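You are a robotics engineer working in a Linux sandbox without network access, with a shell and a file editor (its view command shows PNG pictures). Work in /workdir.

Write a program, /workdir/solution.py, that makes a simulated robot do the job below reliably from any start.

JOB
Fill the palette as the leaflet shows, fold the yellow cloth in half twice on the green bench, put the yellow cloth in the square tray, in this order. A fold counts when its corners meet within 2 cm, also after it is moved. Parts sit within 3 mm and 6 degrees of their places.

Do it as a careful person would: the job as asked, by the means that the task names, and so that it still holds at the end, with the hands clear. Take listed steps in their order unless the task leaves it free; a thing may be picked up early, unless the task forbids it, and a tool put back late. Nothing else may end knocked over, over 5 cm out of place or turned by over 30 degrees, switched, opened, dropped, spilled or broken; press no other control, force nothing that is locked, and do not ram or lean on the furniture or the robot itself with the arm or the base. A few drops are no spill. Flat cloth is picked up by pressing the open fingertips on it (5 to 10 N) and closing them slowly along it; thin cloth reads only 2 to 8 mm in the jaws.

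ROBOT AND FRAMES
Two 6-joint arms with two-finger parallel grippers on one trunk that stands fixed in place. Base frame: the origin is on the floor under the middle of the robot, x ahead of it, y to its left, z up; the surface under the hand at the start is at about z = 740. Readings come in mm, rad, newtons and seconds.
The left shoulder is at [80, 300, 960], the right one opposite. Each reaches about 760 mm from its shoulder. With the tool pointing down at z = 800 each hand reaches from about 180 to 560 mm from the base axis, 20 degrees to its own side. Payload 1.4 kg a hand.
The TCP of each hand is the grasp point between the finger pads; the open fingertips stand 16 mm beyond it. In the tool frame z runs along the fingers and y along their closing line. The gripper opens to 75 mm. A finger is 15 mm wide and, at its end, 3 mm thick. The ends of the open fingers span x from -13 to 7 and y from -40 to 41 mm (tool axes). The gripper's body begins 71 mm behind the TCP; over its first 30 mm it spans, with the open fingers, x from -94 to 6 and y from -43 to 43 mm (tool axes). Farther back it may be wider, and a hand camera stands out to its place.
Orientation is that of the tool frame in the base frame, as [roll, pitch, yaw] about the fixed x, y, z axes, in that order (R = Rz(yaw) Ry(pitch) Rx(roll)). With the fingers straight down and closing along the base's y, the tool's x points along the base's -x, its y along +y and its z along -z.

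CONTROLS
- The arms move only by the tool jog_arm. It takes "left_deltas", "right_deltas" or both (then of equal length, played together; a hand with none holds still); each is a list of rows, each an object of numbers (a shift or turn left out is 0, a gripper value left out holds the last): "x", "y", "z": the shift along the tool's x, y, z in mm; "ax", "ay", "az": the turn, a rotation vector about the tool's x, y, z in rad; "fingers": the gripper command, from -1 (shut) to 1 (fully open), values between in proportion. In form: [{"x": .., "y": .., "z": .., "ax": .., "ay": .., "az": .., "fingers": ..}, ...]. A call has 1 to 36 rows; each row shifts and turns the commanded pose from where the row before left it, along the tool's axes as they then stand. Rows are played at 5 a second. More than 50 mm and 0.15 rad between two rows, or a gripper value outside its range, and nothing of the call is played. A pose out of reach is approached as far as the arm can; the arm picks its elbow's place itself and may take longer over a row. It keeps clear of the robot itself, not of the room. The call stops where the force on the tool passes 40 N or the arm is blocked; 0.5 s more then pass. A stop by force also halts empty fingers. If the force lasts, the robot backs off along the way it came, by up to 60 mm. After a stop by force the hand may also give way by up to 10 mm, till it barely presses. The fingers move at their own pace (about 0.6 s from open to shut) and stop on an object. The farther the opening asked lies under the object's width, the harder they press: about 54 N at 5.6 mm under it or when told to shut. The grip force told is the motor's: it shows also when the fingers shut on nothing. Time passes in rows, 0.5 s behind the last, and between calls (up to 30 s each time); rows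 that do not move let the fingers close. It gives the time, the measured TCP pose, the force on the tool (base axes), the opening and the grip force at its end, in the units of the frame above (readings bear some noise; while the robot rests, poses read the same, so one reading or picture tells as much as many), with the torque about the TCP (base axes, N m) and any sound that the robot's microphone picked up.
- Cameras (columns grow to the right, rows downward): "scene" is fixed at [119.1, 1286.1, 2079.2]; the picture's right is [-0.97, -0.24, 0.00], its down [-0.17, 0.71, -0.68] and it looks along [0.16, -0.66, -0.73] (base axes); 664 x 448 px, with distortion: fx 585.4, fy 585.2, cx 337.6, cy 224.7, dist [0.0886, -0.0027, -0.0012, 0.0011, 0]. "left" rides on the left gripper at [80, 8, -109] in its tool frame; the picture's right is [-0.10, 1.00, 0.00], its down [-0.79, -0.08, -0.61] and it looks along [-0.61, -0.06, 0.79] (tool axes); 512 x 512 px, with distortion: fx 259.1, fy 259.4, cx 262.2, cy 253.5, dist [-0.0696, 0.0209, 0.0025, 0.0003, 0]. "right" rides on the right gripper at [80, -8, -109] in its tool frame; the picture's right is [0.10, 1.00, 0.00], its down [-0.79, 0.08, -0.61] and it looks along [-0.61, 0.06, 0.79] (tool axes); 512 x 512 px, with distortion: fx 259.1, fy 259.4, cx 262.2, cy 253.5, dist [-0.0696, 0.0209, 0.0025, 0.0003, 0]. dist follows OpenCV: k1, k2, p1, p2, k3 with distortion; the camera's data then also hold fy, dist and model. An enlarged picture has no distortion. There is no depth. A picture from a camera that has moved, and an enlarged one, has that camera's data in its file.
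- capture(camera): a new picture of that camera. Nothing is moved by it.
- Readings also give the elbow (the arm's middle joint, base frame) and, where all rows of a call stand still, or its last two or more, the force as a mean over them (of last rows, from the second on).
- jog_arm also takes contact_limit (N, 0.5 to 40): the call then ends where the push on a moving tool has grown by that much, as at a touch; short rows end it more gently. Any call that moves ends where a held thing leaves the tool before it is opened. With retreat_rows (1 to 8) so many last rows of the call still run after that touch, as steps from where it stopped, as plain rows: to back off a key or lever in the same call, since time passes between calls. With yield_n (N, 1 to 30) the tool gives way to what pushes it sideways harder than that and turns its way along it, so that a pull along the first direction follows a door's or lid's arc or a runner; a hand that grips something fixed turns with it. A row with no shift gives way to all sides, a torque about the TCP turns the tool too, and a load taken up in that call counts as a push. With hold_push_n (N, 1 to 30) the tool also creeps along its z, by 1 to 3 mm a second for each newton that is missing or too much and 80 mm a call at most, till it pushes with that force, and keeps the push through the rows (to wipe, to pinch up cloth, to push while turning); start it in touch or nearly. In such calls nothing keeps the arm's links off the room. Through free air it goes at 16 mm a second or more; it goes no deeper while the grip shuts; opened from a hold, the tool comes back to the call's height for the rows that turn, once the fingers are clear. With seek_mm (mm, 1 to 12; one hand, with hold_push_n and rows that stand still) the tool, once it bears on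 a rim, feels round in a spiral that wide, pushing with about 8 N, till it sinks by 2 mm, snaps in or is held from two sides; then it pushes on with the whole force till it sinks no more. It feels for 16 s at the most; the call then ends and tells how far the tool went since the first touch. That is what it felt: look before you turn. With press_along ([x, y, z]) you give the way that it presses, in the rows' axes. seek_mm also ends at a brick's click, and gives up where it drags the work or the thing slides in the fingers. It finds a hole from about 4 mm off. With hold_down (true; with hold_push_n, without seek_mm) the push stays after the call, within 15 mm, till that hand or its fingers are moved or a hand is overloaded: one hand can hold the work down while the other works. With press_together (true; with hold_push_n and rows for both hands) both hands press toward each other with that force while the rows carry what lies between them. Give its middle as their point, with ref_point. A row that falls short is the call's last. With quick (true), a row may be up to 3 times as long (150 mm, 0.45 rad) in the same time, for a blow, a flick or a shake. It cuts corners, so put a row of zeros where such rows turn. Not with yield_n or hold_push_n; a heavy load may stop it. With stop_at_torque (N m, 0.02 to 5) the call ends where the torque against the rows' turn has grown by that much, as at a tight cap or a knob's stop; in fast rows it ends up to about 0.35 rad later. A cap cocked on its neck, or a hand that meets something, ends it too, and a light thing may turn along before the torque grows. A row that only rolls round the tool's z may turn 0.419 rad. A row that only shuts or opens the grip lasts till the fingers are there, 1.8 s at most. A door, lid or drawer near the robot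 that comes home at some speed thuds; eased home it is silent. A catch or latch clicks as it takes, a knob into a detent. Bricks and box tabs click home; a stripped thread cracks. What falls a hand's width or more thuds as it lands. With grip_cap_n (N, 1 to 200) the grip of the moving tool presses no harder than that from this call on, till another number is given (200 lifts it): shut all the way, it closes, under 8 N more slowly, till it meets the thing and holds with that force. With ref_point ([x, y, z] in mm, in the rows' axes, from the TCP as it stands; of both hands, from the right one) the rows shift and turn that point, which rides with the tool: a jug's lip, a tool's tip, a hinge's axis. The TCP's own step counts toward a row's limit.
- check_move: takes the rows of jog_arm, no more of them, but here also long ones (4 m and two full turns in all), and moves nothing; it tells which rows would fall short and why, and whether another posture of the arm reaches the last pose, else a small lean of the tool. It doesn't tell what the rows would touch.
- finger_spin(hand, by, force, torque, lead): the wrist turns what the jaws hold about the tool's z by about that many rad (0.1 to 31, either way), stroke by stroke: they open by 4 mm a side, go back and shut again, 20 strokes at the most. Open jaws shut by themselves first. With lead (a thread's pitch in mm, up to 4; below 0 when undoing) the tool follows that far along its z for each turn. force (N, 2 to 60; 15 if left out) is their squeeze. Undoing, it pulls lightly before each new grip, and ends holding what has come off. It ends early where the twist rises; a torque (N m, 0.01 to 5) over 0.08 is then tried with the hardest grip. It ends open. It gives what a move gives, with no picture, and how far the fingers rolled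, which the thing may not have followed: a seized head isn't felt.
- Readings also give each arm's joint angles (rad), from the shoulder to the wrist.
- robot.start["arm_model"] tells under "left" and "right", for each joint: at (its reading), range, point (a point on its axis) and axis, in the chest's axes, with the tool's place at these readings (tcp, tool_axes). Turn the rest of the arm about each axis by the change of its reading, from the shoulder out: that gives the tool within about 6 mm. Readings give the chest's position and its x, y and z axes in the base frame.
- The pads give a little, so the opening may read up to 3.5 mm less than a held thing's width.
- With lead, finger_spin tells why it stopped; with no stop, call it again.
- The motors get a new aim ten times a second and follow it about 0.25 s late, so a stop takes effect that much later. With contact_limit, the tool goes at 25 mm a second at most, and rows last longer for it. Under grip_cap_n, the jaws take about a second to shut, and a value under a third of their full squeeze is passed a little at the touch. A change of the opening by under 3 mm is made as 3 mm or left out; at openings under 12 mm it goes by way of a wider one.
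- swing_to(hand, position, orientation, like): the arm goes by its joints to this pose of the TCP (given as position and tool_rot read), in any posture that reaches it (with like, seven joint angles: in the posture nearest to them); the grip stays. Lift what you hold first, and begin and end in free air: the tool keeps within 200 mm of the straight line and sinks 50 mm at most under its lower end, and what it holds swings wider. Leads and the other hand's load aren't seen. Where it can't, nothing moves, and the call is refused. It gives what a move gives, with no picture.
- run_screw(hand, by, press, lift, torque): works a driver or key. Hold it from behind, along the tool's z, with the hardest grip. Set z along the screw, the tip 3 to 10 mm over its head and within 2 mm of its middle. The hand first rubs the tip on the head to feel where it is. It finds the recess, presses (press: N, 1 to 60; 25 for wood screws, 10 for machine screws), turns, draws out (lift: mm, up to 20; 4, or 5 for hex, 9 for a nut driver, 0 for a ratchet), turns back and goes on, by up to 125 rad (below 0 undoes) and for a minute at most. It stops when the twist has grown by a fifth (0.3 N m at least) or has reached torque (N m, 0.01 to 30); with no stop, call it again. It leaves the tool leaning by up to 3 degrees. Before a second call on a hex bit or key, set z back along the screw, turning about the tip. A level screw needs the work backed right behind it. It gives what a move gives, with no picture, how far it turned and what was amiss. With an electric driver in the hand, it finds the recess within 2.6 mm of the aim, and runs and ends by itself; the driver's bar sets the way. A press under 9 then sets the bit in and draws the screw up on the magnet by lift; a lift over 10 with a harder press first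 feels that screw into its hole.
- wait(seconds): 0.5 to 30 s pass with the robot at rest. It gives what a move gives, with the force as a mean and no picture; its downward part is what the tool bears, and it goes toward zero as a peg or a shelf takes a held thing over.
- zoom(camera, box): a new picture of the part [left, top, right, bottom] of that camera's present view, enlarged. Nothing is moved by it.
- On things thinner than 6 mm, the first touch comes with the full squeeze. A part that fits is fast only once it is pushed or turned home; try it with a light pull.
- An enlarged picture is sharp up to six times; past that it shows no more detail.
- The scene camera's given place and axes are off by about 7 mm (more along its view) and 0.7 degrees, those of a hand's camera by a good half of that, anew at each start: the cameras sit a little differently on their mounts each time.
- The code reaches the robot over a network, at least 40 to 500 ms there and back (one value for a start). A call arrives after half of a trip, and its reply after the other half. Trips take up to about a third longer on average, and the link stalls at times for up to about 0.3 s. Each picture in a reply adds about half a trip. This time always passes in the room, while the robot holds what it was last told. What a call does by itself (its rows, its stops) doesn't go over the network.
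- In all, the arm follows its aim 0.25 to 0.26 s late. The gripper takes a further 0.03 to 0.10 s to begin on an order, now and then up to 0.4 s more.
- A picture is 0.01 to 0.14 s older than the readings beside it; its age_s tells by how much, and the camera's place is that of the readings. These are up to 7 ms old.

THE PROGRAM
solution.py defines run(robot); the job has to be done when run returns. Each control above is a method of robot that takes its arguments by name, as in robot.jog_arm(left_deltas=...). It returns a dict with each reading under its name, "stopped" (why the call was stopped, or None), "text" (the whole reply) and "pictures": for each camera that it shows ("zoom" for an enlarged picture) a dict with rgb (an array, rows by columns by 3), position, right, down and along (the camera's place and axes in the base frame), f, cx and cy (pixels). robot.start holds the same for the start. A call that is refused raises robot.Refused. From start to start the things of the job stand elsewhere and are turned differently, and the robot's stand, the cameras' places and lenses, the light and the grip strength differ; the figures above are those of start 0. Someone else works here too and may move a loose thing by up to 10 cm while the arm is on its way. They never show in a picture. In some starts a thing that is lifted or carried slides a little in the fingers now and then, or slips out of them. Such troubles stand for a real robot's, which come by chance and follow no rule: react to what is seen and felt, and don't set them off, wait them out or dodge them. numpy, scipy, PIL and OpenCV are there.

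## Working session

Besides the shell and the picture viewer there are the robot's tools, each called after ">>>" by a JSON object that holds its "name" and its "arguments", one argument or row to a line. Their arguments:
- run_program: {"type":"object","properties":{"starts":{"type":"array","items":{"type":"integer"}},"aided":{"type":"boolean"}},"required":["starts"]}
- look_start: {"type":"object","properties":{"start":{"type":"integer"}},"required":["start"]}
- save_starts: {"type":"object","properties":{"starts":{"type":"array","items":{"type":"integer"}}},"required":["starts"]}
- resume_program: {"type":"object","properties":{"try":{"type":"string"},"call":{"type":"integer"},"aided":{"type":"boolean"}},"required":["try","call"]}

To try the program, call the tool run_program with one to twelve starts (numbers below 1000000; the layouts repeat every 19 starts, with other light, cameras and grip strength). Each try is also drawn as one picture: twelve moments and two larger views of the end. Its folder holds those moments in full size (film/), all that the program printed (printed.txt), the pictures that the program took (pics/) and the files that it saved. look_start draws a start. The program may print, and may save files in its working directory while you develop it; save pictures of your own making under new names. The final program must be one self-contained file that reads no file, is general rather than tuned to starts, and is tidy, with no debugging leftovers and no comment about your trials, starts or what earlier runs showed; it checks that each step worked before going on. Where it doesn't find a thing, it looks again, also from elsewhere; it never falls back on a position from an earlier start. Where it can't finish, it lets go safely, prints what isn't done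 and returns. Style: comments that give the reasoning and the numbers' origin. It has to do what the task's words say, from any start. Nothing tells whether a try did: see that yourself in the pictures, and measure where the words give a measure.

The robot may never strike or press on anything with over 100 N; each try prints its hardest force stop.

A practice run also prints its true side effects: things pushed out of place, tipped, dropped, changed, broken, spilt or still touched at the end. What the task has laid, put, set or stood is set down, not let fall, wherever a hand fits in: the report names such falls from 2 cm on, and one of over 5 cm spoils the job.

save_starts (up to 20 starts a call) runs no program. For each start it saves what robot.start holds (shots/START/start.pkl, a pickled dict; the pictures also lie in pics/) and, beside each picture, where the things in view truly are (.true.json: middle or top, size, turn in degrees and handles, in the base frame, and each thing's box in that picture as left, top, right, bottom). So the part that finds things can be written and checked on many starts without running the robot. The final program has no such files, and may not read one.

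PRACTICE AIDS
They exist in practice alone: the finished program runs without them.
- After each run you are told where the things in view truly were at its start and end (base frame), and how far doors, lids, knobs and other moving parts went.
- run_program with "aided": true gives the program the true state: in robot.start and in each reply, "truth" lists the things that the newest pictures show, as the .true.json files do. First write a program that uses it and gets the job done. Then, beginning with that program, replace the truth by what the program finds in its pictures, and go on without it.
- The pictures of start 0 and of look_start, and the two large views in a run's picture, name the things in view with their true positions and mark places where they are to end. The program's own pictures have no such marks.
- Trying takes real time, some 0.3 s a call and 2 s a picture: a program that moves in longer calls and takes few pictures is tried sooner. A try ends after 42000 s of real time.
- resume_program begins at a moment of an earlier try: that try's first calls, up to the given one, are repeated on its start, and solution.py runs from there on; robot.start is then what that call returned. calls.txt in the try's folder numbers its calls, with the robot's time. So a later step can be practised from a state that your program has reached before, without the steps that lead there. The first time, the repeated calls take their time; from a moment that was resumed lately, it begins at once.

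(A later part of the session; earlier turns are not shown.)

>>> {"name": "run_program", "arguments": {
  "starts": [10,14,19,2,21,25,28,38,44,47,6,9],
  "aided": true
}}

```text
start 10: the program ran to its end; ended at 537 s after 404 calls; force stops 0; side effects: quay tray was pushed out of place; picture: runs/058_start10/film.png
truly, at the start (base frame, mm): china palette middle [360.0, 318.0, 748.0], turned -90.0 degrees; yellow paint pan middle [613.0, 333.0, 753.0], turned -176.0 degrees; orange paint pan middle [447.0, 168.0, 749.0], turned -30.0 degrees; red paint pan middle [640.0, 296.0, 749.0], turned 178.0 degrees; purple paint pan middle [573.0, 380.0, 758.0], turned 86.0 degrees; blue paint pan middle [591.0, 165.0, 749.0], turned -60.0 degrees; green paint pan middle [516.0, 146.0, 749.0], turned 19.0 degrees; brown paint pan middle [479.0, 460.0, 755.0], turned 32.0 degrees; black paint pan middle [474.0, 332.0, 758.0], turned -102.0 degrees; yellow cloth middle [508.0, -8.0, 766.0], its own corners [[425.0, -3.0, 741.0], [488.0, -82.0, 741.0], [539.0, -84.0, 741.0], [587.0, 113.0, 741.0]], 24% lying open; green bench top [650.0, 250.0, 740.0], turned -90.0 degrees; square tray top [422.0, -273.0, 745.0], turned -86.0 degrees; square tray middle [422.0, -273.0, 755.0], turned -86.0 degrees
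truly, at the end (base frame, mm): china palette middle [365.0, 333.0, 748.0], turned -91.0 degrees; yellow paint pan middle [613.0, 333.0, 753.0], turned -176.0 degrees; orange paint pan middle [391.0, 391.0, 765.0], turned -91.0 degrees; red paint pan middle [640.0, 296.0, 749.0], turned 178.0 degrees; purple paint pan middle [573.0, 380.0, 758.0], turned 86.0 degrees; blue paint pan middle [396.0, 345.0, 764.0], turned -110.0 degrees; green paint pan middle [395.0, 308.0, 765.0], turned 95.0 degrees; brown paint pan middle [479.0, 460.0, 755.0], turned 32.0 degrees; black paint pan middle [474.0, 332.0, 758.0], turned -102.0 degrees; yellow cloth middle [397.0, -131.0, 750.0], its own corners [[297.0, -91.0, 752.0], [302.0, -98.0, 751.0], [303.0, -112.0, 763.0], [300.0, -78.0, 753.0]], 27% lying open; green bench top [650.0, 250.0, 740.0], turned -90.0 degrees; square tray top [414.0, -114.0, 745.0], turned -71.0 degrees; square tray middle [414.0, -114.0, 755.0], turned -71.0 degrees
EXC Disturbed('a pose is out of reach') [('main', 2762), ('iron', 991), ('move', 313), ('move_both', 308), ('play', 277)]

start 14: the program ran to its end; ended at 525 s after 389 calls; force stops 0; side effects: quay tray was pushed out of place; picture: runs/058_start14/film.png
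truly, at the start (base frame, mm): china palette middle [305.0, 358.0, 748.0], turned -90.0 degrees; yellow paint pan middle [477.0, 335.0, 758.0], turned -20.0 degrees; orange paint pan middle [409.0, 321.0, 758.0], turned -132.0 degrees; red paint pan middle [595.0, 449.0, 749.0], turned -150.0 degrees; purple paint pan middle [403.0, 521.0, 758.0], turned -8.0 degrees; blue paint pan middle [503.0, 401.0, 758.0], turned 39.0 degrees; green paint pan middle [436.0, 452.0, 758.0], turned -143.0 degrees; brown paint pan middle [500.0, 524.0, 758.0], turned -90.0 degrees; black paint pan middle [434.0, 251.0, 749.0], turned -42.0 degrees; yellow cloth middle [472.0, 133.0, 760.0], its own corners [[409.0, 143.0, 741.0], [489.0, 73.0, 741.0], [540.0, 74.0, 741.0], [497.0, 280.0, 742.0]], 28% lying open; green bench top [600.0, 350.0, 740.0], turned -90.0 degrees; square tray top [352.0, -205.0, 745.0], turned -82.0 degrees; pan board middle [465.0, 430.0, 744.0], turned -90.0 degrees; square tray middle [352.0, -205.0, 755.0], turned -82.0 degrees
truly, at the end (base frame, mm): yellow paint pan middle [477.0, 335.0, 758.0], turned -20.0 degrees; orange paint pan middle [409.0, 321.0, 758.0], turned -132.0 degrees; red paint pan middle [595.0, 449.0, 749.0], turned -150.0 degrees; purple paint pan middle [403.0, 521.0, 758.0], turned -8.0 degrees; blue paint pan middle [503.0, 401.0, 758.0], turned 39.0 degrees; green paint pan middle [436.0, 452.0, 758.0], turned -143.0 degrees; brown paint pan middle [500.0, 524.0, 758.0], turned -90.0 degrees; black paint pan middle [434.0, 251.0, 749.0], turned -42.0 degrees; yellow cloth middle [399.0, -70.0, 750.0], its own corners [[312.0, -22.0, 747.0], [306.0, -38.0, 748.0], [303.0, -31.0, 746.0], [312.0, -27.0, 746.0]], 26%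 lying open; green bench top [600.0, 350.0, 740.0], turned -90.0 degrees; square tray top [408.0, -67.0, 745.0], turned -74.0 degrees; square tray middle [408.0, -67.0, 755.0], turned -74.0 degrees

start 19: the program ran to its end; ended at 649 s after 400 calls; force stops 0; side effects: quay tray was pushed out of place; picture: runs/058_start19/film.png
truly, at the start (base frame, mm): china palette middle [254.0, 324.0, 748.0], turned -87.0 degrees; yellow paint pan middle [501.0, 333.0, 749.0], turned 176.0 degrees; orange paint pan middle [309.0, 170.0, 749.0], turned 100.0 degrees; red paint pan middle [450.0, 298.0, 758.0], turned 0.0 degrees; purple paint pan middle [443.0, 368.0, 758.0], turned 105.0 degrees; blue paint pan middle [463.0, 200.0, 755.0], turned -171.0 degrees; green paint pan middle [395.0, 299.0, 758.0], turned 86.0 degrees; brown paint pan middle [467.0, 443.0, 758.0], turned 19.0 degrees; black paint pan middle [366.0, 158.0, 749.0], turned -22.0 degrees; yellow cloth middle [393.0, 13.0, 759.0], its own corners [[321.0, 6.0, 741.0], [405.0, -57.0, 741.0], [456.0, -59.0, 741.0], [457.0, 156.0, 741.0]], 27% lying open; green bench top [550.0, 250.0, 740.0], turned -90.0 degrees; square tray top [305.0, -291.0, 745.0], turned -82.0 degrees; pan board middle [415.0, 330.0, 744.0], turned -90.0 degrees; square tray middle [305.0, -291.0, 755.0], turned -82.0 degrees
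truly, at the end (base frame, mm): china palette middle [258.0, 338.0, 748.0], turned -87.0 degrees; yellow paint pan middle [501.0, 333.0, 749.0], turned 176.0 degrees; orange paint pan middle [279.0, 397.0, 765.0], turned 89.0 degrees; red paint pan middle [450.0, 298.0, 758.0], turned 0.0 degrees; purple paint pan middle [443.0, 368.0, 758.0], turned 105.0 degrees; blue paint pan middle [279.0, 357.0, 765.0], turned -88.0 degrees; green paint pan middle [395.0, 299.0, 758.0], turned 86.0 degrees; brown paint pan middle [467.0, 443.0, 758.0], turned 19.0 degrees; black paint pan middle [279.0, 309.0, 765.0], turned 90.0 degrees; yellow cloth middle [386.0, -135.0, 749.0], its own corners [[305.0, -73.0, 748.0], [298.0, -76.0, 751.0], [296.0, -76.0, 752.0], [305.0, -76.0, 746.0]], 26% lying open; green bench top [550.0, 250.0, 740.0], turned -90.0 degrees; square tray top [390.0, -111.0, 745.0], turned -82.0 degrees; square tray middle [390.0, -111.0, 755.0], turned -82.0 degrees; pan board middle [415.0, 330.0, 744.0], turned -90.0 degrees
EXC Disturbed('a pose is out of reach') [('main', 2762), ('iron', 991), ('move', 313), ('move_both', 308), ('play', 277)]

start 2: the program ran to its end; ended at 553 s after 391 calls; force stops 0; side effects: quay tray was pushed out of place; picture: runs/058_start2/film.png
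truly, at the start (base frame, mm): china palette middle [308.0, 375.0, 748.0], turned -95.0 degrees; yellow paint pan middle [577.0, 383.0, 749.0], turned 132.0 degrees; orange paint pan middle [397.0, 215.0, 749.0], turned -163.0 degrees; red paint pan middle [500.0, 348.0, 758.0], turned 0.0 degrees; purple paint pan middle [479.0, 419.0, 758.0], turned -91.0 degrees; blue paint pan middle [472.0, 226.0, 749.0], turned -121.0 degrees; green paint pan middle [441.0, 356.0, 758.0], turned 65.0 degrees; brown paint pan middle [548.0, 498.0, 754.0], turned 169.0 degrees; black paint pan middle [314.0, 205.0, 749.0], turned 27.0 degrees; yellow cloth middle [431.0, 45.0, 760.0], its own corners [[369.0, 46.0, 741.0], [443.0, -25.0, 741.0], [477.0, -25.0, 741.0], [461.0, 190.0, 741.0]], 28% lying open; green bench top [600.0, 300.0, 740.0], turned -90.0 degrees; square tray top [325.0, -214.0, 745.0], turned -85.0 degrees; square tray middle [325.0, -214.0, 755.0], turned -85.0 degrees; pan board middle [465.0, 380.0, 744.0], turned -90.0 degrees
truly, at the end (base frame, mm): yellow paint pan middle [577.0, 383.0, 749.0], turned 132.0 degrees; red paint pan middle [500.0, 348.0, 758.0], turned 0.0 degrees; purple paint pan middle [479.0, 419.0, 758.0], turned -91.0 degrees; green paint pan middle [441.0, 356.0, 758.0], turned 65.0 degrees; brown paint pan middle [548.0, 498.0, 754.0], turned 169.0 degrees; yellow cloth middle [372.0, -111.0, 749.0], its own corners [[302.0, -27.0, 748.0], [308.0, -27.0, 750.0], [294.0, -54.0, 754.0], [299.0, -29.0, 747.0]], 25% lying open; green bench top [600.0, 300.0, 740.0], turned -90.0 degrees; square tray top [383.0, -97.0, 745.0], turned -81.0 degrees; square tray middle [383.0, -97.0, 755.0], turned -81.0 degrees; painted wood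 block middle [470.0, -300.0, 563.0], turned -90.0 degrees

start 21: the program ran to its end; ended at 508 s after 376 calls; force stops 0; side effects: quay tray was pushed out of place; picture: runs/058_start21/film.png
truly, at the start (base frame, mm): china palette middle [308.0, 375.0, 748.0], turned -95.0 degrees; yellow paint pan middle [577.0, 383.0, 749.0], turned 132.0 degrees; orange paint pan middle [397.0, 215.0, 749.0], turned -163.0 degrees; red paint pan middle [500.0, 348.0, 758.0], turned 0.0 degrees; purple paint pan middle [479.0, 419.0, 758.0], turned -91.0 degrees; blue paint pan middle [472.0, 226.0, 749.0], turned -121.0 degrees; green paint pan middle [441.0, 356.0, 758.0], turned 65.0 degrees; brown paint pan middle [548.0, 498.0, 754.0], turned 169.0 degrees; black paint pan middle [314.0, 205.0, 749.0], turned 27.0 degrees; yellow cloth middle [431.0, 45.0, 760.0], its own corners [[369.0, 46.0, 741.0], [443.0, -25.0, 741.0], [477.0, -25.0, 741.0], [461.0, 190.0, 741.0]], 28% lying open; green bench top [600.0, 300.0, 740.0], turned -90.0 degrees; square tray top [325.0, -214.0, 745.0], turned -85.0 degrees; pan board middle [465.0, 380.0, 744.0], turned -90.0 degrees; square tray middle [325.0, -214.0, 755.0], turned -85.0 degrees
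truly, at the end (base frame, mm): china palette middle [308.0, 375.0, 748.0], turned -95.0 degrees; yellow paint pan middle [577.0, 383.0, 749.0], turned 132.0 degrees; red paint pan middle [500.0, 348.0, 758.0], turned 0.0 degrees; purple paint pan middle [479.0, 419.0, 758.0], turned -91.0 degrees; green paint pan middle [441.0, 356.0, 758.0], turned 65.0 degrees; brown paint pan middle [548.0, 498.0, 754.0], turned 169.0 degrees; yellow cloth middle [363.0, -125.0, 749.0], its own corners [[287.0, -55.0, 749.0], [279.0, -57.0, 751.0], [279.0, -60.0, 757.0], [284.0, -58.0, 746.0]], 26% lying open; green bench top [600.0, 300.0, 740.0], turned -90.0 degrees; square tray top [371.0, -104.0, 745.0], turned -86.0 degrees; square tray middle [371.0, -104.0, 755.0], turned -86.0 degrees; painted wood block middle [470.0, -300.0, 563.0], turned -90.0 degrees

start 25: the program ran to its end; ended at 504 s after 387 calls; force stops 0; side effects: quay tray was pushed out of place; picture: runs/058_start25/film.png
truly, at the start (base frame, mm): china palette middle [308.0, 319.0, 748.0], turned -83.0 degrees; yellow paint pan middle [583.0, 380.0, 749.0], turned 164.0 degrees; orange paint pan middle [419.0, 216.0, 749.0], turned -5.0 degrees; red paint pan middle [509.0, 373.0, 758.0], turned 118.0 degrees; purple paint pan middle [517.0, 426.0, 758.0], turned -71.0 degrees; blue paint pan middle [560.0, 216.0, 749.0], turned -49.0 degrees; green paint pan middle [430.0, 411.0, 758.0], turned 0.0 degrees; brown paint pan middle [503.0, 499.0, 758.0], turned 125.0 degrees; black paint pan middle [433.0, 314.0, 758.0], turned 170.0 degrees; yellow cloth middle [404.0, 81.0, 760.0], its own corners [[336.0, 107.0, 741.0], [390.0, 15.0, 741.0], [444.0, -7.0,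 741.0], [530.0, 174.0, 741.0]], 25% lying open; green bench top [600.0, 300.0, 740.0], turned -90.0 degrees; square tray top [339.0, -134.0, 745.0], turned -94.0 degrees; square tray middle [339.0, -134.0, 755.0], turned -94.0 degrees; pan board middle [465.0, 380.0, 744.0], turned -90.0 degrees
truly, at the end (base frame, mm): china palette middle [312.0, 340.0, 748.0], turned -84.0 degrees; yellow paint pan middle [583.0, 380.0, 749.0], turned 164.0 degrees; orange paint pan middle [332.0, 399.0, 765.0], turned 90.0 degrees; red paint pan middle [509.0, 373.0, 758.0], turned 118.0 degrees; purple paint pan middle [517.0, 426.0, 758.0], turned -71.0 degrees; blue paint pan middle [335.0, 355.0, 765.0], turned -91.0 degrees; green paint pan middle [430.0, 411.0, 758.0], turned 0.0 degrees; brown paint pan middle [503.0, 499.0, 758.0], turned 125.0 degrees; black paint pan middle [433.0, 314.0, 758.0], turned 170.0 degrees; yellow cloth middle [434.0, -112.0, 750.0], its own corners [[348.0, -42.0, 748.0], [356.0, -43.0, 752.0], [359.0, -54.0, 753.0], [352.0, -47.0, 746.0]], 26% lying open; green bench top [600.0, 300.0, 740.0], turned -90.0 degrees; square tray top [435.0, -104.0, 745.0], turned -75.0 degrees; square tray middle [435.0, -104.0, 755.0], turned -75.0 degrees
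EXC Disturbed('a pose is out of reach') [('main', 2762), ('iron', 991), ('move', 313), ('move_both', 308), ('play', 277)]

start 28: the program ran to its end; ended at 555 s after 351 calls; force stops 0; side effects: quay tray was pushed out of place; picture: runs/058_start28/film.png
truly, at the start (base frame, mm): china palette middle [354.0, 339.0, 748.0], turned -90.0 degrees; yellow paint pan middle [645.0, 393.0, 749.0], turned -19.0 degrees; orange paint pan middle [433.0, 200.0, 749.0], turned -57.0 degrees; red paint pan middle [541.0, 381.0, 758.0], turned -19.0 degrees; purple paint pan middle [480.0, 474.0, 758.0], turned -90.0 degrees; blue paint pan middle [550.0, 285.0, 758.0], turned -90.0 degrees; green paint pan middle [502.0, 204.0, 749.0], turned -137.0 degrees; brown paint pan middle [569.0, 480.0, 758.0], turned -53.0 degrees; black paint pan middle [480.0, 348.0, 758.0], turned -90.0 degrees; yellow cloth middle [432.0, 95.0, 759.0], its own corners [[364.0, 108.0, 741.0], [425.0, 18.0, 741.0], [474.0, 13.0, 741.0], [548.0, 186.0, 743.0]], 24% lying open; green bench top [650.0, 300.0, 740.0], turned -90.0 degrees; square tray top [395.0, -236.0, 745.0], turned -99.0 degrees; pan board middle [515.0, 380.0, 744.0], turned -90.0 degrees; square tray middle [395.0, -236.0, 755.0], turned -99.0 degrees
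truly, at the end (base frame, mm): china palette middle [354.0, 339.0, 748.0], turned -90.0 degrees; yellow paint pan middle [645.0, 393.0, 749.0], turned -19.0 degrees; orange paint pan middle [386.0, 400.0, 765.0], turned -90.0 degrees; red paint pan middle [541.0, 381.0, 758.0], turned -19.0 degrees; purple paint pan middle [480.0, 474.0, 758.0], turned -90.0 degrees; blue paint pan middle [550.0, 285.0, 758.0], turned -90.0 degrees; green paint pan middle [380.0, 354.0, 765.0], turned -91.0 degrees; brown paint pan middle [569.0, 480.0, 758.0], turned -53.0 degrees; black paint pan middle [480.0, 348.0, 758.0], turned -90.0 degrees; yellow cloth middle [404.0, -111.0, 751.0], its own corners [[314.0, -65.0, 748.0], [322.0, -48.0, 749.0], [314.0, -58.0, 751.0], [315.0, -67.0, 746.0]], 25% lying open; green bench top [650.0, 300.0, 740.0], turned -90.0 degrees; square tray top [412.0, -96.0, 745.0], turned -74.0 degrees; square tray middle [412.0, -96.0, 755.0], turned -74.0 degrees
EXC Disturbed('a pose is out of reach') [('main', 2762), ('iron', 991), ('move', 313), ('move_both', 308), ('play', 277)]

start 38: the program ran to its end; ended at 350 s after 261 calls; force stops 0; side effects: quay tray was pushed out of place; quay cloth is still touched; picture: runs/058_start38/film.png
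truly, at the start (base frame, mm): china palette middle [254.0, 324.0, 748.0], turned -87.0 degrees; yellow paint pan middle [501.0, 333.0, 749.0], turned 176.0 degrees; orange paint pan middle [309.0, 170.0, 749.0], turned 100.0 degrees; red paint pan middle [450.0, 298.0, 758.0], turned 0.0 degrees; purple paint pan middle [443.0, 368.0, 758.0], turned 105.0 degrees; blue paint pan middle [463.0, 200.0, 755.0], turned -171.0 degrees; green paint pan middle [395.0, 299.0, 758.0], turned 86.0 degrees; brown paint pan middle [467.0, 443.0, 758.0], turned 19.0 degrees; black paint pan middle [366.0, 158.0, 749.0], turned -22.0 degrees; yellow cloth middle [393.0, 13.0, 759.0], its own corners [[321.0, 6.0, 741.0], [405.0, -57.0, 741.0], [456.0, -59.0, 741.0], [457.0, 156.0, 741.0]], 27% lying open; green bench top [550.0, 250.0, 740.0], turned -90.0 degrees; square tray top [305.0, -291.0, 745.0], turned -82.0 degrees; pan board middle [415.0, 330.0, 744.0], turned -90.0 degrees; square tray middle [305.0, -291.0, 755.0], turned -82.0 degrees
truly, at the end (base frame, mm): china palette middle [257.0, 337.0, 748.0], turned -87.0 degrees; yellow paint pan middle [501.0, 333.0, 749.0], turned 176.0 degrees; orange paint pan middle [280.0, 396.0, 765.0], turned 90.0 degrees; red paint pan middle [450.0, 298.0, 758.0], turned 0.0 degrees; purple paint pan middle [443.0, 368.0, 758.0], turned 105.0 degrees; blue paint pan middle [281.0, 354.0, 765.0], turned -92.0 degrees; green paint pan middle [395.0, 299.0, 758.0], turned 86.0 degrees; brown paint pan middle [467.0, 443.0, 758.0], turned 19.0 degrees; black paint pan middle [284.0, 306.0, 765.0], turned 91.0 degrees; yellow cloth middle [327.0, 133.0, 747.0], its own corners [[249.0, 198.0, 747.0], [249.0, 193.0, 767.0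], [257.0, 185.0, 766.0], [247.0, 192.0, 746.0]], 25% lying open; green bench top [550.0, 250.0, 740.0], turned -90.0 degrees; square tray top [360.0, -294.0, 745.0], turned -90.0 degrees; pan board middle [415.0, 330.0, 744.0], turned -90.0 degrees; square tray middle [360.0, -294.0, 755.0], turned -90.0 degrees; palette leaflet middle [728.0, 270.0, 873.0], turned -108.0 degrees
EXC Disturbed('the hand fell short') [('main', 2755), ('g', 2684), ('fold_again', 2520), ('move', 313), ('move_both', 310)]

start 44: the program ran to its end; ended at 495 s after 376 calls; force stops 0; side effects: quay tray was pushed out of place; picture: runs/058_start44/film.png
truly, at the start (base frame, mm): china palette middle [308.0, 319.0, 748.0], turned -83.0 degrees; yellow paint pan middle [583.0, 380.0, 749.0], turned 164.0 degrees; orange paint pan middle [419.0, 216.0, 749.0], turned -5.0 degrees; red paint pan middle [509.0, 373.0, 758.0], turned 118.0 degrees; purple paint pan middle [517.0, 426.0, 758.0], turned -71.0 degrees; blue paint pan middle [560.0, 216.0, 749.0], turned -49.0 degrees; green paint pan middle [430.0, 411.0, 758.0], turned 0.0 degrees; brown paint pan middle [503.0, 499.0, 758.0], turned 125.0 degrees; black paint pan middle [433.0, 314.0, 758.0], turned 170.0 degrees; yellow cloth middle [404.0, 81.0, 760.0], its own corners [[336.0, 107.0, 741.0], [390.0, 15.0, 741.0], [444.0, -7.0, 741.0], [530.0, 174.0, 741.0]], 25% lying open; green bench top [600.0, 300.0, 740.0], turned -90.0 degrees; square tray top [339.0, -134.0, 745.0], turned -94.0 degrees; square tray middle [339.0, -134.0, 755.0], turned -94.0 degrees; pan board middle [465.0, 380.0, 744.0], turned -90.0 degrees
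truly, at the end (base frame, mm): china palette middle [312.0, 340.0, 748.0], turned -84.0 degrees; yellow paint pan middle [583.0, 380.0, 749.0], turned 164.0 degrees; orange paint pan middle [330.0, 398.0, 765.0], turned 88.0 degrees; red paint pan middle [509.0, 373.0, 758.0], turned 118.0 degrees; purple paint pan middle [517.0, 426.0, 758.0], turned -71.0 degrees; blue paint pan middle [331.0, 355.0, 765.0], turned -91.0 degrees; green paint pan middle [430.0, 411.0, 758.0], turned 0.0 degrees; brown paint pan middle [503.0, 499.0, 758.0], turned 125.0 degrees; black paint pan middle [433.0, 314.0, 758.0], turned 170.0 degrees; yellow cloth middle [384.0, -137.0, 750.0], its own corners [[309.0, -59.0, 748.0], [318.0, -58.0, 750.0], [309.0, -77.0, 754.0], [310.0, -61.0, 746.0]], 25% lying open; green bench top [600.0, 300.0, 740.0], turned -90.0 degrees; square tray top [396.0, -118.0, 745.0], turned -80.0 degrees; square tray middle [396.0, -118.0, 755.0], turned -80.0 degrees
EXC Disturbed('a pose is out of reach') [('main', 2762), ('iron', 991), ('move', 313), ('move_both', 308), ('play', 277)]

start 47: the program ran to its end; ended at 608 s after 378 calls; force stops 0; side effects: quay tray was pushed out of place; picture: runs/058_start47/film.png
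truly, at the start (base frame, mm): china palette middle [354.0, 339.0, 748.0], turned -90.0 degrees; yellow paint pan middle [645.0, 393.0, 749.0], turned -19.0 degrees; orange paint pan middle [433.0, 200.0, 749.0], turned -57.0 degrees; red paint pan middle [541.0, 381.0, 758.0], turned -19.0 degrees; purple paint pan middle [480.0, 474.0, 758.0], turned -90.0 degrees; blue paint pan middle [550.0, 285.0, 758.0], turned -90.0 degrees; green paint pan middle [502.0, 204.0, 749.0], turned -137.0 degrees; brown paint pan middle [569.0, 480.0, 758.0], turned -53.0 degrees; black paint pan middle [480.0, 348.0, 758.0], turned -90.0 degrees; yellow cloth middle [432.0, 95.0, 759.0], its own corners [[364.0, 108.0, 741.0], [425.0, 18.0, 741.0], [474.0, 13.0, 741.0], [548.0, 186.0, 743.0]], 24% lying open; green bench top [650.0, 300.0, 740.0], turned -90.0 degrees; square tray top [395.0, -236.0, 745.0], turned -99.0 degrees; pan board middle [515.0, 380.0, 744.0], turned -90.0 degrees; square tray middle [395.0, -236.0, 755.0], turned -99.0 degrees
truly, at the end (base frame, mm): china palette middle [354.0, 339.0, 748.0], turned -90.0 degrees; yellow paint pan middle [645.0, 393.0, 749.0], turned -19.0 degrees; orange paint pan middle [379.0, 396.0, 765.0], turned -90.0 degrees; red paint pan middle [541.0, 381.0, 758.0], turned -19.0 degrees; purple paint pan middle [480.0, 474.0, 758.0], turned -90.0 degrees; blue paint pan middle [550.0, 285.0, 758.0], turned -90.0 degrees; green paint pan middle [379.0, 354.0, 765.0], turned -90.0 degrees; brown paint pan middle [569.0, 480.0, 758.0], turned -53.0 degrees; black paint pan middle [480.0, 348.0, 758.0], turned -90.0 degrees; yellow cloth middle [398.0, -120.0, 749.0], its own corners [[313.0, -70.0, 748.0], [306.0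, -58.0, 748.0], [301.0, -70.0, 755.0], [311.0, -74.0, 747.0]], 27% lying open; green bench top [650.0, 300.0, 740.0], turned -90.0 degrees; square tray top [406.0, -107.0, 745.0], turned -75.0 degrees; square tray middle [406.0, -107.0, 755.0], turned -75.0 degrees

start 6: the program ran to its end; ended at 632 s after 431 calls; force stops 0; side effects: quay tray was pushed out of place; picture: runs/058_start6/film.png
truly, at the start (base frame, mm): china palette middle [308.0, 319.0, 748.0], turned -83.0 degrees; yellow paint pan middle [583.0, 380.0, 749.0], turned 164.0 degrees; orange paint pan middle [419.0, 216.0, 749.0], turned -5.0 degrees; red paint pan middle [509.0, 373.0, 758.0], turned 118.0 degrees; purple paint pan middle [517.0, 426.0, 758.0], turned -71.0 degrees; blue paint pan middle [560.0, 216.0, 749.0], turned -49.0 degrees; green paint pan middle [430.0, 411.0, 758.0], turned 0.0 degrees; brown paint pan middle [503.0, 499.0, 758.0], turned 125.0 degrees; black paint pan middle [433.0, 314.0, 758.0], turned 170.0 degrees; yellow cloth middle [404.0, 81.0, 760.0], its own corners [[336.0, 107.0, 741.0], [390.0, 15.0, 741.0], [444.0, -7.0, 741.0], [530.0, 174.0, 741.0]], 25% lying open; green bench top [600.0, 300.0, 740.0], turned -90.0 degrees; square tray top [339.0, -134.0, 745.0], turned -94.0 degrees; square tray middle [339.0, -134.0, 755.0], turned -94.0 degrees; pan board middle [465.0, 380.0, 744.0], turned -90.0 degrees
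truly, at the end (base frame, mm): china palette middle [312.0, 339.0, 748.0], turned -84.0 degrees; yellow paint pan middle [583.0, 380.0, 749.0], turned 164.0 degrees; orange paint pan middle [332.0, 400.0, 765.0], turned 88.0 degrees; red paint pan middle [509.0, 373.0, 758.0], turned 118.0 degrees; purple paint pan middle [517.0, 426.0, 758.0], turned -71.0 degrees; blue paint pan middle [334.0, 355.0, 765.0], turned -91.0 degrees; green paint pan middle [430.0, 411.0, 758.0], turned 0.0 degrees; brown paint pan middle [503.0, 499.0, 758.0], turned 125.0 degrees; black paint pan middle [433.0, 314.0, 758.0], turned 170.0 degrees; yellow cloth middle [387.0, -126.0, 749.0], its own corners [[302.0, -61.0, 748.0], [307.0, -59.0, 749.0], [305.0, -67.0, 755.0], [303.0, -64.0, 746.0]], 27% lying open; green bench top [600.0, 300.0, 740.0], turned -90.0 degrees; square tray top [394.0, -115.0, 745.0], turned -80.0 degrees; square tray middle [394.0, -115.0, 755.0], turned -80.0 degrees

start 9: the program ran to its end; ended at 475 s after 345 calls; force stops 0; side effects: quay tray was pushed out of place; picture: runs/058_start9/film.png
truly, at the start (base frame, mm): china palette middle [354.0, 339.0, 748.0], turned -90.0 degrees; yellow paint pan middle [645.0, 393.0, 749.0], turned -19.0 degrees; orange paint pan middle [433.0, 200.0, 749.0], turned -57.0 degrees; red paint pan middle [541.0, 381.0, 758.0], turned -19.0 degrees; purple paint pan middle [480.0, 474.0, 758.0], turned -90.0 degrees; blue paint pan middle [550.0, 285.0, 758.0], turned -90.0 degrees; green paint pan middle [502.0, 204.0, 749.0], turned -137.0 degrees; brown paint pan middle [569.0, 480.0, 758.0], turned -53.0 degrees; black paint pan middle [480.0, 348.0, 758.0], turned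 -90.0 degrees; yellow cloth middle [432.0, 95.0, 759.0], its own corners [[364.0, 108.0, 741.0], [425.0, 18.0, 741.0], [474.0, 13.0, 741.0], [548.0, 186.0, 743.0]], 24% lying open; green bench top [650.0, 300.0, 740.0], turned -90.0 degrees; square tray top [395.0, -236.0, 745.0], turned -99.0 degrees; pan board middle [515.0, 380.0, 744.0], turned -90.0 degrees; square tray middle [395.0, -236.0, 755.0], turned -99.0 degrees
truly, at the end (base frame, mm): china palette middle [354.0, 339.0, 748.0], turned -90.0 degrees; yellow paint pan middle [645.0, 393.0, 749.0], turned -19.0 degrees; orange paint pan middle [380.0, 399.0, 765.0], turned -90.0 degrees; red paint pan middle [541.0, 381.0, 758.0], turned -19.0 degrees; purple paint pan middle [480.0, 474.0, 758.0], turned -90.0 degrees; blue paint pan middle [550.0, 285.0, 758.0], turned -90.0 degrees; green paint pan middle [378.0, 356.0, 765.0], turned -91.0 degrees; brown paint pan middle [569.0, 480.0, 758.0], turned -53.0 degrees; black paint pan middle [480.0, 348.0, 758.0], turned -90.0 degrees; yellow cloth middle [407.0, -115.0, 749.0], its own corners [[328.0, -48.0, 748.0], [323.0, -49.0, 752.0], [313.0, -63.0, 755.0], [328.0, -54.0, 747.0]], 28% lying open; green bench top [650.0, 300.0, 740.0], turned -90.0 degrees; square tray top [412.0, -104.0, 745.0], turned -78.0 degrees; square tray middle [412.0, -104.0, 755.0], turned -78.0 degrees
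EXC Disturbed('a pose is out of reach') [('main', 2762), ('iron', 991), ('move', 313), ('move_both', 308), ('play', 277)]
```

```bash
cd /workdir; for s in 2 6 9 10 14 19 21 25 28 38 44 47; do echo "== $s $(cat runs/058_start$s/story.txt | sed 's/pans([^)]*)//g')"; done
```

```text
== 2  s s F1 
 fold1 5,5,3 | 1,17,-3 ch[8/7|17] ch[14/12|17] F2 
 fold2 3,2,2 | 8,0,3 | 11,-4,13 = 17 
 iron30 2,3,2 | 8,1,4 | 8,-3,9 = 12 
 iron14 3,3,3 | 9,1,4 | 8,-2,7 = 10 st[11/9|10] T 
 tray 3,2,2 | 9,2,3 | -6,-25,8 = 31 in[27/28|31] 
 iron 3,2,1 | 9,2,3 | -5,-25,7 = 30 in[26/27|30] | real 1708
== 6   s s F1 
 fold1 3,6,1 | -1,17,2 ch[1/1|17] ch[14/14|17] F2 
 fold2 0,4,1 | 7,3,4 | 11,6,11 = 16 
 iron30 0,4,2 | 6,3,3 | 8,5,7 = 11 
 iron14 -1,4,2 | 5,4,3 | 7,7,6 = 11 st[10/9|11] T 
 tray -1,3,2 | 4,4,3 | 2,-4,9 = 10 in[11/10|10] 
 iron -1,3,2 | 4,5,3 | 2,-3,9 = 10 in[10/9|10] | real 1687
== 9  s s F1 
 fold1 0,7,2 | -4,9,1 ch[1/1|9] ch[10/11|9] F2 
 fold2 1,7,1 | -2,6,6 | 3,4,7 = 8 
 iron14 0,7,0 | -3,5,5 | -2,4,7 = 8 
 iron30 0,7,1 | -3,5,6 | -3,4,9 = 10 st[7/0|10] T 
 tray 0,6,1 | -5,5,5 | -15,-9,8 = 22 in[20/18|22] | real 1455
== 10   s s F1 
 fold1 15,11,-13 | -4,13,2 ch[10/12|22] ch[14/13|22] F2 
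 fold2 9,12,-10 | 5,-2,5 | 12,-2,9 = 23 
 iron30 3,8,-1 | 5,-3,2 | 5,-8,3 = 16 
 iron14 3,8,0 | 6,-3,3 | 5,-9,4 = 17 st[13/17|17] T 
 tray -3,-13,-1 | 2,-20,-2 | 3,-34,10 = 35 in[27/32|35] | real 1543
== 14  s s F1 
 fold1 0,2,2 | -8,20,-1 ch[5/2|21] ch[10/11|21] F2 
 fold2 2,7,2 | -5,-17,3 | 3,-4,5 = 25 
 iron30 2,7,1 | -5,-16,4 | -6,-5,0 = 24 
 iron14 2,7,1 | -4,-16,3 | -7,-4,0 = 23 st[13/14|23] T 
 tray 0,4,1 | -6,-11,1 | -8,-6,0 = 16 in[14/14|16] 
 iron 0,5,1 | -6,-11,2 | -9,-4,0 = 17 in[14/13|17] | real 1592
== 19   s s F1 
 fold1 1,4,9 | -3,8,-1 ch[6/4|9] ch[9/9|9] F2 
 fold2 1,6,3 | -3,6,6 | -1,-3,7 = 10 
 iron14 0,5,2 | -4,7,4 | 1,2,6 = 9 
 iron30 0,5,2 | -5,6,5 | -4,1,7 = 9 st[5/4|9] T 
 tray 0,3,2 | -7,0,5 | -9,0,6 = 10 in[1/0|10] | real 1722
== 21  s s F1 
 fold1 6,5,8 | -1,8,1 ch[8/8|11] ch[39/9|11] F2 
 fold2 4,3,6 | -4,3,7 | 12,-13,27 = 32 
 iron14 4,4,4 | -5,4,6 | 2,-1,15 = 15 
 iron30 4,4,2 | -5,4,5 | -1,-1,13 = 13 st[11/9|13] T 
 tray 3,3,3 | -5,2,5 | -4,0,12 = 12 in[7/4|12] 
 iron 3,3,3 | -5,1,5 | -5,-2,11 = 12 in[6/4|12] | real 1482
== 25   s s F1 
 fold1 -2,8,1 | -17,12,-3 ch[1/1|21] ch[21/22|21] F2 
 fold2 -4,7,1 | 3,3,11 | 19,0,6 = 24 
 iron14 -5,6,1 | 3,3,9 | 18,0,6 = 24 
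 iron30 -5,5,1 | 3,3,9 | 17,1,6 = 22 st[21/23|22] T 
 tray -4,5,2 | 4,4,6 | 7,-7,7 = 17 in[17/17|17] | real 1391
== 28  s s F1 
 fold1 1,7,1 | 1,13,2 ch[1/0|13] ch[15/13|13] F2 
 fold2 0,6,2 | 13,21,17 | 14,9,14 = 29 
 iron30 -1,6,2 | 9,23,3 | 3,14,7 = 24 
 iron14 -2,6,2 | 7,23,3 | 1,14,5 = 24 st[19/18|24] T 
 tray -1,2,2 | 7,19,3 | -1,9,5 = 20 in[19/21|20] | real 1702
== 38   s s F1 
 fold1 -1,1,3 | -5,8,-1 ch[11/13|9] ch[9/9|9] F2 ! | real 1046
== 44   s s F1 
 fold1 5,6,1 | 1,15,1 ch[1/7|15] ch[15/13|15] F2 
 fold2 1,5,1 | 10,4,6 | 13,-2,9 = 16 
 iron30 0,5,1 | 10,4,4 | 10,-3,6 = 13 
 iron14 0,4,1 | 9,5,4 | 11,0,6 = 12 st[16/24|12] T 
 tray -1,2,2 | 8,3,4 | -1,-16,8 = 21 in[20/19|21] | real 1549
== 47  s s F1 
 fold1 0,0,2 | -1,8,2 ch[8/2|8] ch[38/8|8] F2 
 fold2 2,5,0 | 3,19,3 | 5,9,6 = 19 
 iron14 2,5,0 | 1,19,1 | 4,16,4 = 19 
 iron30 3,6,0 | 0,19,1 | 1,16,5 = 19 st[18/18|19] T 
 tray 1,4,1 | -6,17,1 | -11,2,8 = 18 in[17/17|18] 
 iron 2,4,1 | -5,16,1 | -10,4,8 = 16 in[15/15|16] | real 1701
```

```bash
cd /workdir && for s in 2 6 9 10 14 19 21 25 28 38 44 47; do echo "== $s"; grep -E "^(DROPPED|FOLD1|  IRON|tray at|slide to|tray \[)" runs/058_start$s/notes.txt | cut -c1-130 | grep -v "IRON.*slid \[ *-\?[0-4]\.[0-9] *[12]"; done
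```

```text
== 2
tray [ 328. -216.  745.] 0.08 true [325.0, -214.0, 755.0] -85.0 log 6
slide to [ 371. -274.  745.] 0.0
tray [ 367. -279.  745.] 0.0 true [363.0, -276.0, 755.0] -90.0 log 12
DROPPED L1 [276, 223, 751] 2-1 [11, 5, -5] | L4 [275, -90, 743] 3-4 [7, 10, 2] d [13, 12] top 758.0 log 28
  IRON left 0.058 0.006 down [ 0.7 -0.3  4.4] slid [-15.3  -0.3  -0.6] lean 0.06
  IRON right 0.06 0.014 down [1.  1.5 2.4] slid [-17.7   0.6  -0. ] lean 0.06
FOLD1 L1 [275, 221, 743] 2-1 [5, 5, 3] | L4 [280, -93, 745] 3-4 [1, 17, -3] d [8, 17] top 756.0 log 28
slide to [395.4 -95.4 745. ] 0.16
tray [385. -99. 745.] 0.18 true [383.0, -97.0, 755.0] -81.0 log 60
tray at [385. -99. 745.] [383.0, -97.0, 755.0] -81.0
== 6
tray [ 337. -138.  745.] -0.05 true [339.0, -134.0, 755.0] -94.0 log 6
tray [ 337. -138.  745.] -0.05 true [339.0, -134.0, 755.0] -94.0 log 12
slide to [ 371. -296.  745.] 0.0
tray [ 367. -300.  745.] 0.0 true [370.0, -297.0, 755.0] -90.0 log 18
DROPPED L1 [268, 195, 741] 2-1 [11, 7, 4] | L4 [277, -117, 741] 3-4 [10, 9, 7] d [14, 15] top 759.0 log 34
  IRON left 0.053 0.006 down [-0.  -0.6  3.7] slid [-18.2   0.2  -0.3] lean 0.06
  IRON right 0.057 0.009 down [-0.4  0.6  0.7] slid [-18.1   1.    0. ] lean 0.06
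FOLD1 L1 [275, 195, 741] 2-1 [3, 6, 1] | L4 [284, -117, 741] 3-4 [-1, 17, 2] d [7, 17] top 754.0 log 34
slide to [ 395.5 -110.3  745. ] 0.17
tray [ 382. -120.  745.] 0.18 true [383.0, -116.0, 755.0] -79.0 log 66
slide to [ 395.5 -110.3  745. ] 0.17
tray [ 385. -120.  745.] 0.18 true [388.0, -115.0, 755.0] -80.0 log 72
slide to [ 395.5 -110.3  745. ] 0.17
tray [ 391. -120.  745.] 0.18 true [394.0, -115.0, 755.0] -80.0 log 78
tray at [ 391. -120.  745.] [394.0, -115.0, 755.0] -80.0
== 9
tray [ 394. -240.  745.] -0.16 true [395.0, -236.0, 755.0] -99.0 log 6
slide to [ 371. -290.  745.] 0.0
tray [ 379. -294.  745.] 0.0 true [380.0, -289.0, 755.0] -90.0 log 12
DROPPED L1 [293, 195, 759] 2-1 [-2, 10, 6] | L4 [283, -107, 741] 3-4 [1, 14, 2] d [12, 14] top 765.0 log 28
  IRON left 0.055 0.009 down [ 0.1 -0.5  4.6] slid [-16.2   0.3  -0.2] lean 0.06
  IRON right 0.054 0.003 down [0.4 1.6 3. ] slid [-16.    0.3  -0.3] lean 0.06
FOLD1 L1 [292, 204, 749] 2-1 [0, 7, 2] | L4 [291, -107, 741] 3-4 [-4, 9, 1] d [7, 10] top 753.0 log 28
  IRON left 0.066 0.016 down [-0.6 -0.2  6.9] slid [-1.  18.2  0.4] lean 0.06
slide to [ 415.4 -104.4  745. ] 0.19
tray [ 412. -108.  745.] 0.21 true [412.0, -104.0, 755.0] -78.0 log 60
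tray at [ 412. -108.  745.] [412.0, -104.0, 755.0] -78.0
== 10
tray [ 424. -273.  745.] 0.05 true [422.0, -273.0, 755.0] -86.0 log 6
tray [ 424. -273.  745.] 0.05 true [422.0, -273.0, 755.0] -86.0 log 12
slide to [ 371. -297.  745.] 0.0
tray [ 391. -294.  745.] 0.0 true [387.0, -294.0, 755.0] -91.0 log 18
DROPPED L1 [291, 169, 759] 2-1 [7, 13, -13] | L4 [296, -136, 741] 3-4 [0, 15, 2] d [20, 15] top 760.0 log 34
  IRON left 0.061 0.004 down [-0.5  0.9  4.1] slid [-12.7  -6.9   0.2] lean 0.06
  IRON right 0.062 0.011 down [-0.5  0.3 -0.1] slid [-16.8  -0.2   0. ] lean 0.06
FOLD1 L1 [261, 165, 756] 2-1 [15, 11, -13] | L4 [305, -137, 741] 3-4 [-4, 13, 2] d [23, 14] top 758.0 log 34
slide to [ 420.6 -112.6  745. ] 0.34
tray [ 406. -117.  745.] 0.34 true [407.0, -114.0, 755.0] -70.0 log 66
slide to [ 420.6 -112.6  745. ] 0.34
tray [ 412. -117.  745.] 0.34 true [414.0, -114.0, 755.0] -71.0 log 72
tray at [ 412. -117.  745.] [414.0, -114.0, 755.0] -71.0
== 14
tray [ 352. -210.  745.] 0.16 true [352.0, -205.0, 755.0] -82.0 log 6
slide to [ 371. -274.  745.] 0.0
tray [ 364. -273.  745.] 0.0 true [364.0, -270.0, 755.0] -91.0 log 12
DROPPED L1 [266, 212, 755] 2-1 [14, 5, 15] | L4 [282, -90, 746] 3-4 [1, 10, 0] d [21, 10] top 770.0 log 29
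  IRON left 0.058 0.005 down [-0.6  0.6  3.7] slid [-16.   -0.2   0.2] lean 0.06
  IRON right 0.062 0.015 down [0.1 0.8 2.2] slid [-16.2   0.3   0.2] lean 0.06
FOLD1 L1 [272, 216, 748] 2-1 [0, 2, 2] | L4 [289, -94, 744] 3-4 [-8, 20, -1] d [3, 22] top 757.0 log 29
  IRON left 0.051 0.017 down [ 1.5 -1.5  7.7] slid [-5.  21.6  0.1] lean 0.06
  IRON left 0.053 0.008 down [ 2.5 -1.8  7.9] slid [-4.  19.2 -0.3] lean 0.06
slide to [412.8 -64.6 745. ] 0.27
tray [397. -75. 745.] 0.29 true [399.0, -69.0, 755.0] -74.0 log 61
slide to [412.8 -64.6 745. ] 0.27
tray [406. -72. 745.] 0.29 true [408.0, -67.0, 755.0] -74.0 log 67
tray at [406. -72. 745.] [408.0, -67.0, 755.0] -74.0
== 19
tray [ 304. -294.  745.] 0.13 true [305.0, -291.0, 755.0] -82.0 log 6
tray [ 304. -294.  745.] 0.13 true [305.0, -291.0, 755.0] -82.0 log 12
slide to [ 371. -294.  745.] 0.0
tray [ 364. -297.  745.] 0.0 true [365.0, -294.0, 755.0] -90.0 log 18
DROPPED L1 [286, 202, 751] 2-1 [2, 1, 10] | L4 [286, -111, 742] 3-4 [3, 9, 3] d [10, 10] top 761.0 log 34
  IRON left 0.058 0.018 down [ 0.1 -0.9  3.7] slid [-18.2   1.   -0.2] lean 0.06
  IRON right 0.058 0.002 down [1.6 1.6 1.6] slid [-16.7  -0.   -0.5] lean 0.06
FOLD1 L1 [292, 203, 746] 2-1 [1, 4, 9] | L4 [292, -112, 743] 3-4 [-3, 8, -1] d [10, 9] top 755.0 log 34
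slide to [ 393.4 -107.8  745. ] 0.13
tray [ 376. -117.  745.] 0.13 true [377.0, -112.0, 755.0] -81.0 log 66
slide to [ 393.4 -107.8  745. ] 0.13
tray [ 388. -117.  745.] 0.13 true [390.0, -111.0, 755.0] -82.0 log 72
tray at [ 388. -117.  745.] [390.0, -111.0, 755.0] -82.0
== 21
tray [ 328. -216.  745.] 0.08 true [325.0, -214.0, 755.0] -85.0 log 6
slide to [ 371. -274.  745.] 0.0
tray [ 367. -279.  745.] 0.0 true [364.0, -276.0, 755.0] -90.0 log 12
DROPPED L1 [285, 216, 757] 2-1 [11, 7, -8] | L4 [281, -96, 741] 3-4 [5, 10, 4] d [15, 12] top 759.0 log 28
  IRON left 0.063 0.008 down [-0.6  1.1  4.2] slid [-15.2  -0.4  -0.2] lean 0.06
  IRON right 0.061 0.012 down [1.2 0.6 1.5] slid [-17.5   0.5  -0.1] lean 0.06
FOLD1 L1 [287, 218, 745] 2-1 [6, 5, 8] | L4 [287, -96, 741] 3-4 [-1, 8, 1] d [11, 8] top 753.0 log 28
slide to [377.3 -97.4 745. ] 0.07
tray [ 373. -108.  745.] 0.08 true [371.0, -104.0, 755.0] -86.0 log 60
tray at [ 373. -108.  745.] [371.0, -104.0, 755.0] -86.0
== 25
tray [ 337. -141.  745.] -0.08 true [339.0, -134.0, 755.0] -94.0 log 6
tray [ 337. -141.  745.] -0.08 true [339.0, -134.0, 755.0] -94.0 log 12
slide to [ 371. -296.  745.] 0.0
tray [ 370. -300.  745.] 0.0 true [372.0, -297.0, 755.0] -90.0 log 18
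DROPPED L1 [279, 204, 741] 2-1 [2, 6, 1] | L4 [268, -109, 745] 3-4 [-7, 11, -2] d [6, 13] top 757.0 log 34
  IRON left 0.058 0.009 down [ 0.8 -0.1  5. ] slid [-16.2   0.5  -0.4] lean 0.06
  IRON right 0.057 0.001 down [-0.5 -0.1  0.8] slid [-15.5   0.8  -0.4] lean 0.06
FOLD1 L1 [290, 204, 741] 2-1 [-2, 8, 1] | L4 [277, -108, 744] 3-4 [-17, 12, -3] d [8, 21] top 756.0 log 34
slide to [ 433.9 -102.3  745. ] 0.25
tray [ 418. -114.  745.] 0.26 true [422.0, -106.0, 755.0] -75.0 log 66
slide to [ 433.9 -102.3  745. ] 0.25
tray [ 430. -111.  745.] 0.26 true [435.0, -104.0, 755.0] -75.0 log 72
tray at [ 430. -111.  745.] [435.0, -104.0, 755.0] -75.0
== 28
tray [ 397. -240.  745.] -0.16 true [395.0, -236.0, 755.0] -99.0 log 6
slide to [ 371. -290.  745.] 0.0
tray [ 382. -285.  745.] -0.03 true [380.0, -284.0, 755.0] -91.0 log 12
DROPPED L1 [272, 198, 744] 2-1 [11, 10, 4] | L4 [275, -112, 741] 3-4 [9, 8, 5] d [15, 13] top 757.0 log 28
  IRON left 0.058 0.015 down [ 0.1 -0.9  5.3] slid [-17.    1.   -0.1] lean 0.06
  IRON right 0.061 0.012 down [-0.3 -0.8  2.4] slid [-16.5   0.7   0.2] lean 0.06
FOLD1 L1 [280, 200, 741] 2-1 [1, 7, 1] | L4 [286, -111, 741] 3-4 [1, 13, 2] d [7, 13] top 754.0 log 28
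slide to [423.6 -95.8 745. ] 0.27
tray [412. -99. 745.] 0.29 true [412.0, -96.0, 755.0] -74.0 log 60
tray at [412. -99. 745.] [412.0, -96.0, 755.0] -74.0
== 38
tray [ 304. -294.  745.] 0.13 true [305.0, -291.0, 755.0] -82.0 log 6
tray [ 304. -291.  745.] 0.13 true [305.0, -291.0, 755.0] -82.0 log 12
slide to [ 371. -293.  745.] 0.0
tray [ 361. -297.  745.] 0.0 true [360.0, -294.0, 755.0] -90.0 log 18
DROPPED L1 [285, 193, 753] 2-1 [5, 12, -3] | L4 [278, -113, 742] 3-4 [3, 5, 2] d [13, 6] top 757.0 log 34
  IRON left 0.061 0.008 down [ 0.1 -0.   4.6] slid [-13.4  -1.6   0.5] lean 0.06
  IRON right 0.057 0.001 down [1.4 1.4 2. ] slid [-15.9   0.3  -0.1] lean 0.06
FOLD1 L1 [253, 194, 749] 2-1 [-1, 1, 3] | L4 [288, -115, 743] 3-4 [-5, 8, -1] d [3, 9] top 758.0 log 34
== 44
tray [ 337. -138.  745.] -0.05 true [339.0, -134.0, 755.0] -94.0 log 6
tray [ 337. -138.  745.] -0.05 true [339.0, -134.0, 755.0] -94.0 log 12
slide to [ 371. -296.  745.] 0.0
tray [ 367. -303.  745.] 0.0 true [370.0, -298.0, 755.0] -90.0 log 18
DROPPED L1 [275, 195, 741] 2-1 [13, 9, 5] | L4 [276, -115, 742] 3-4 [12, 7, 5] d [17, 15] top 758.0 log 34
  IRON left 0.058 0.011 down [ 0.7 -0.4  3.9] slid [-16.9   0.2  -0.5] lean 0.06
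  IRON right 0.059 0.01 down [-0.8 -0.3  0.5] slid [-16.1   0.5  -0.4] lean 0.06
FOLD1 L1 [283, 196, 741] 2-1 [5, 6, 1] | L4 [287, -115, 742] 3-4 [1, 15, 1] d [8, 15] top 754.0 log 34
slide to [ 398.8 -117.5  745. ] 0.17
tray [ 391. -123.  745.] 0.18 true [396.0, -118.0, 755.0] -80.0 log 66
tray at [ 391. -123.  745.] [396.0, -118.0, 755.0] -80.0
== 47
tray [ 394. -237.  745.] -0.16 true [395.0, -236.0, 755.0] -99.0 log 6
slide to [ 371. -287.  745.] 0.0
tray [ 373. -282.  745.] 0.0 true [375.0, -280.0, 755.0] -90.0 log 12
DROPPED L1 [271, 176, 759] 2-1 [0, 1, 2] | L4 [287, -122, 741] 3-4 [7, 11, 3] d [2, 13] top 761.0 log 28
  IRON left 0.056 0.01 down [ 1.6 -0.8  4.4] slid [-18.5  -0.9  -0.2] lean 0.06
  IRON right 0.058 0.008 down [-0.1 -0.   2.2] slid [-17.7  -1.5  -0.1] lean 0.06
FOLD1 L1 [272, 186, 750] 2-1 [0, 0, 2] | L4 [293, -123, 741] 3-4 [-1, 8, 2] d [2, 8] top 756.0 log 28
slide to [ 415.  -106.8  745. ] 0.24
tray [ 406. -108.  745.] 0.26 true [406.0, -107.0, 755.0] -75.0 log 60
tray at [ 406. -108.  745.] [406.0, -107.0, 755.0] -75.0
  IRON left 0.053 0.019 down [ 0.6 -0.8  7.6] slid [-5.3 17.7  0.9] lean 0.06
```

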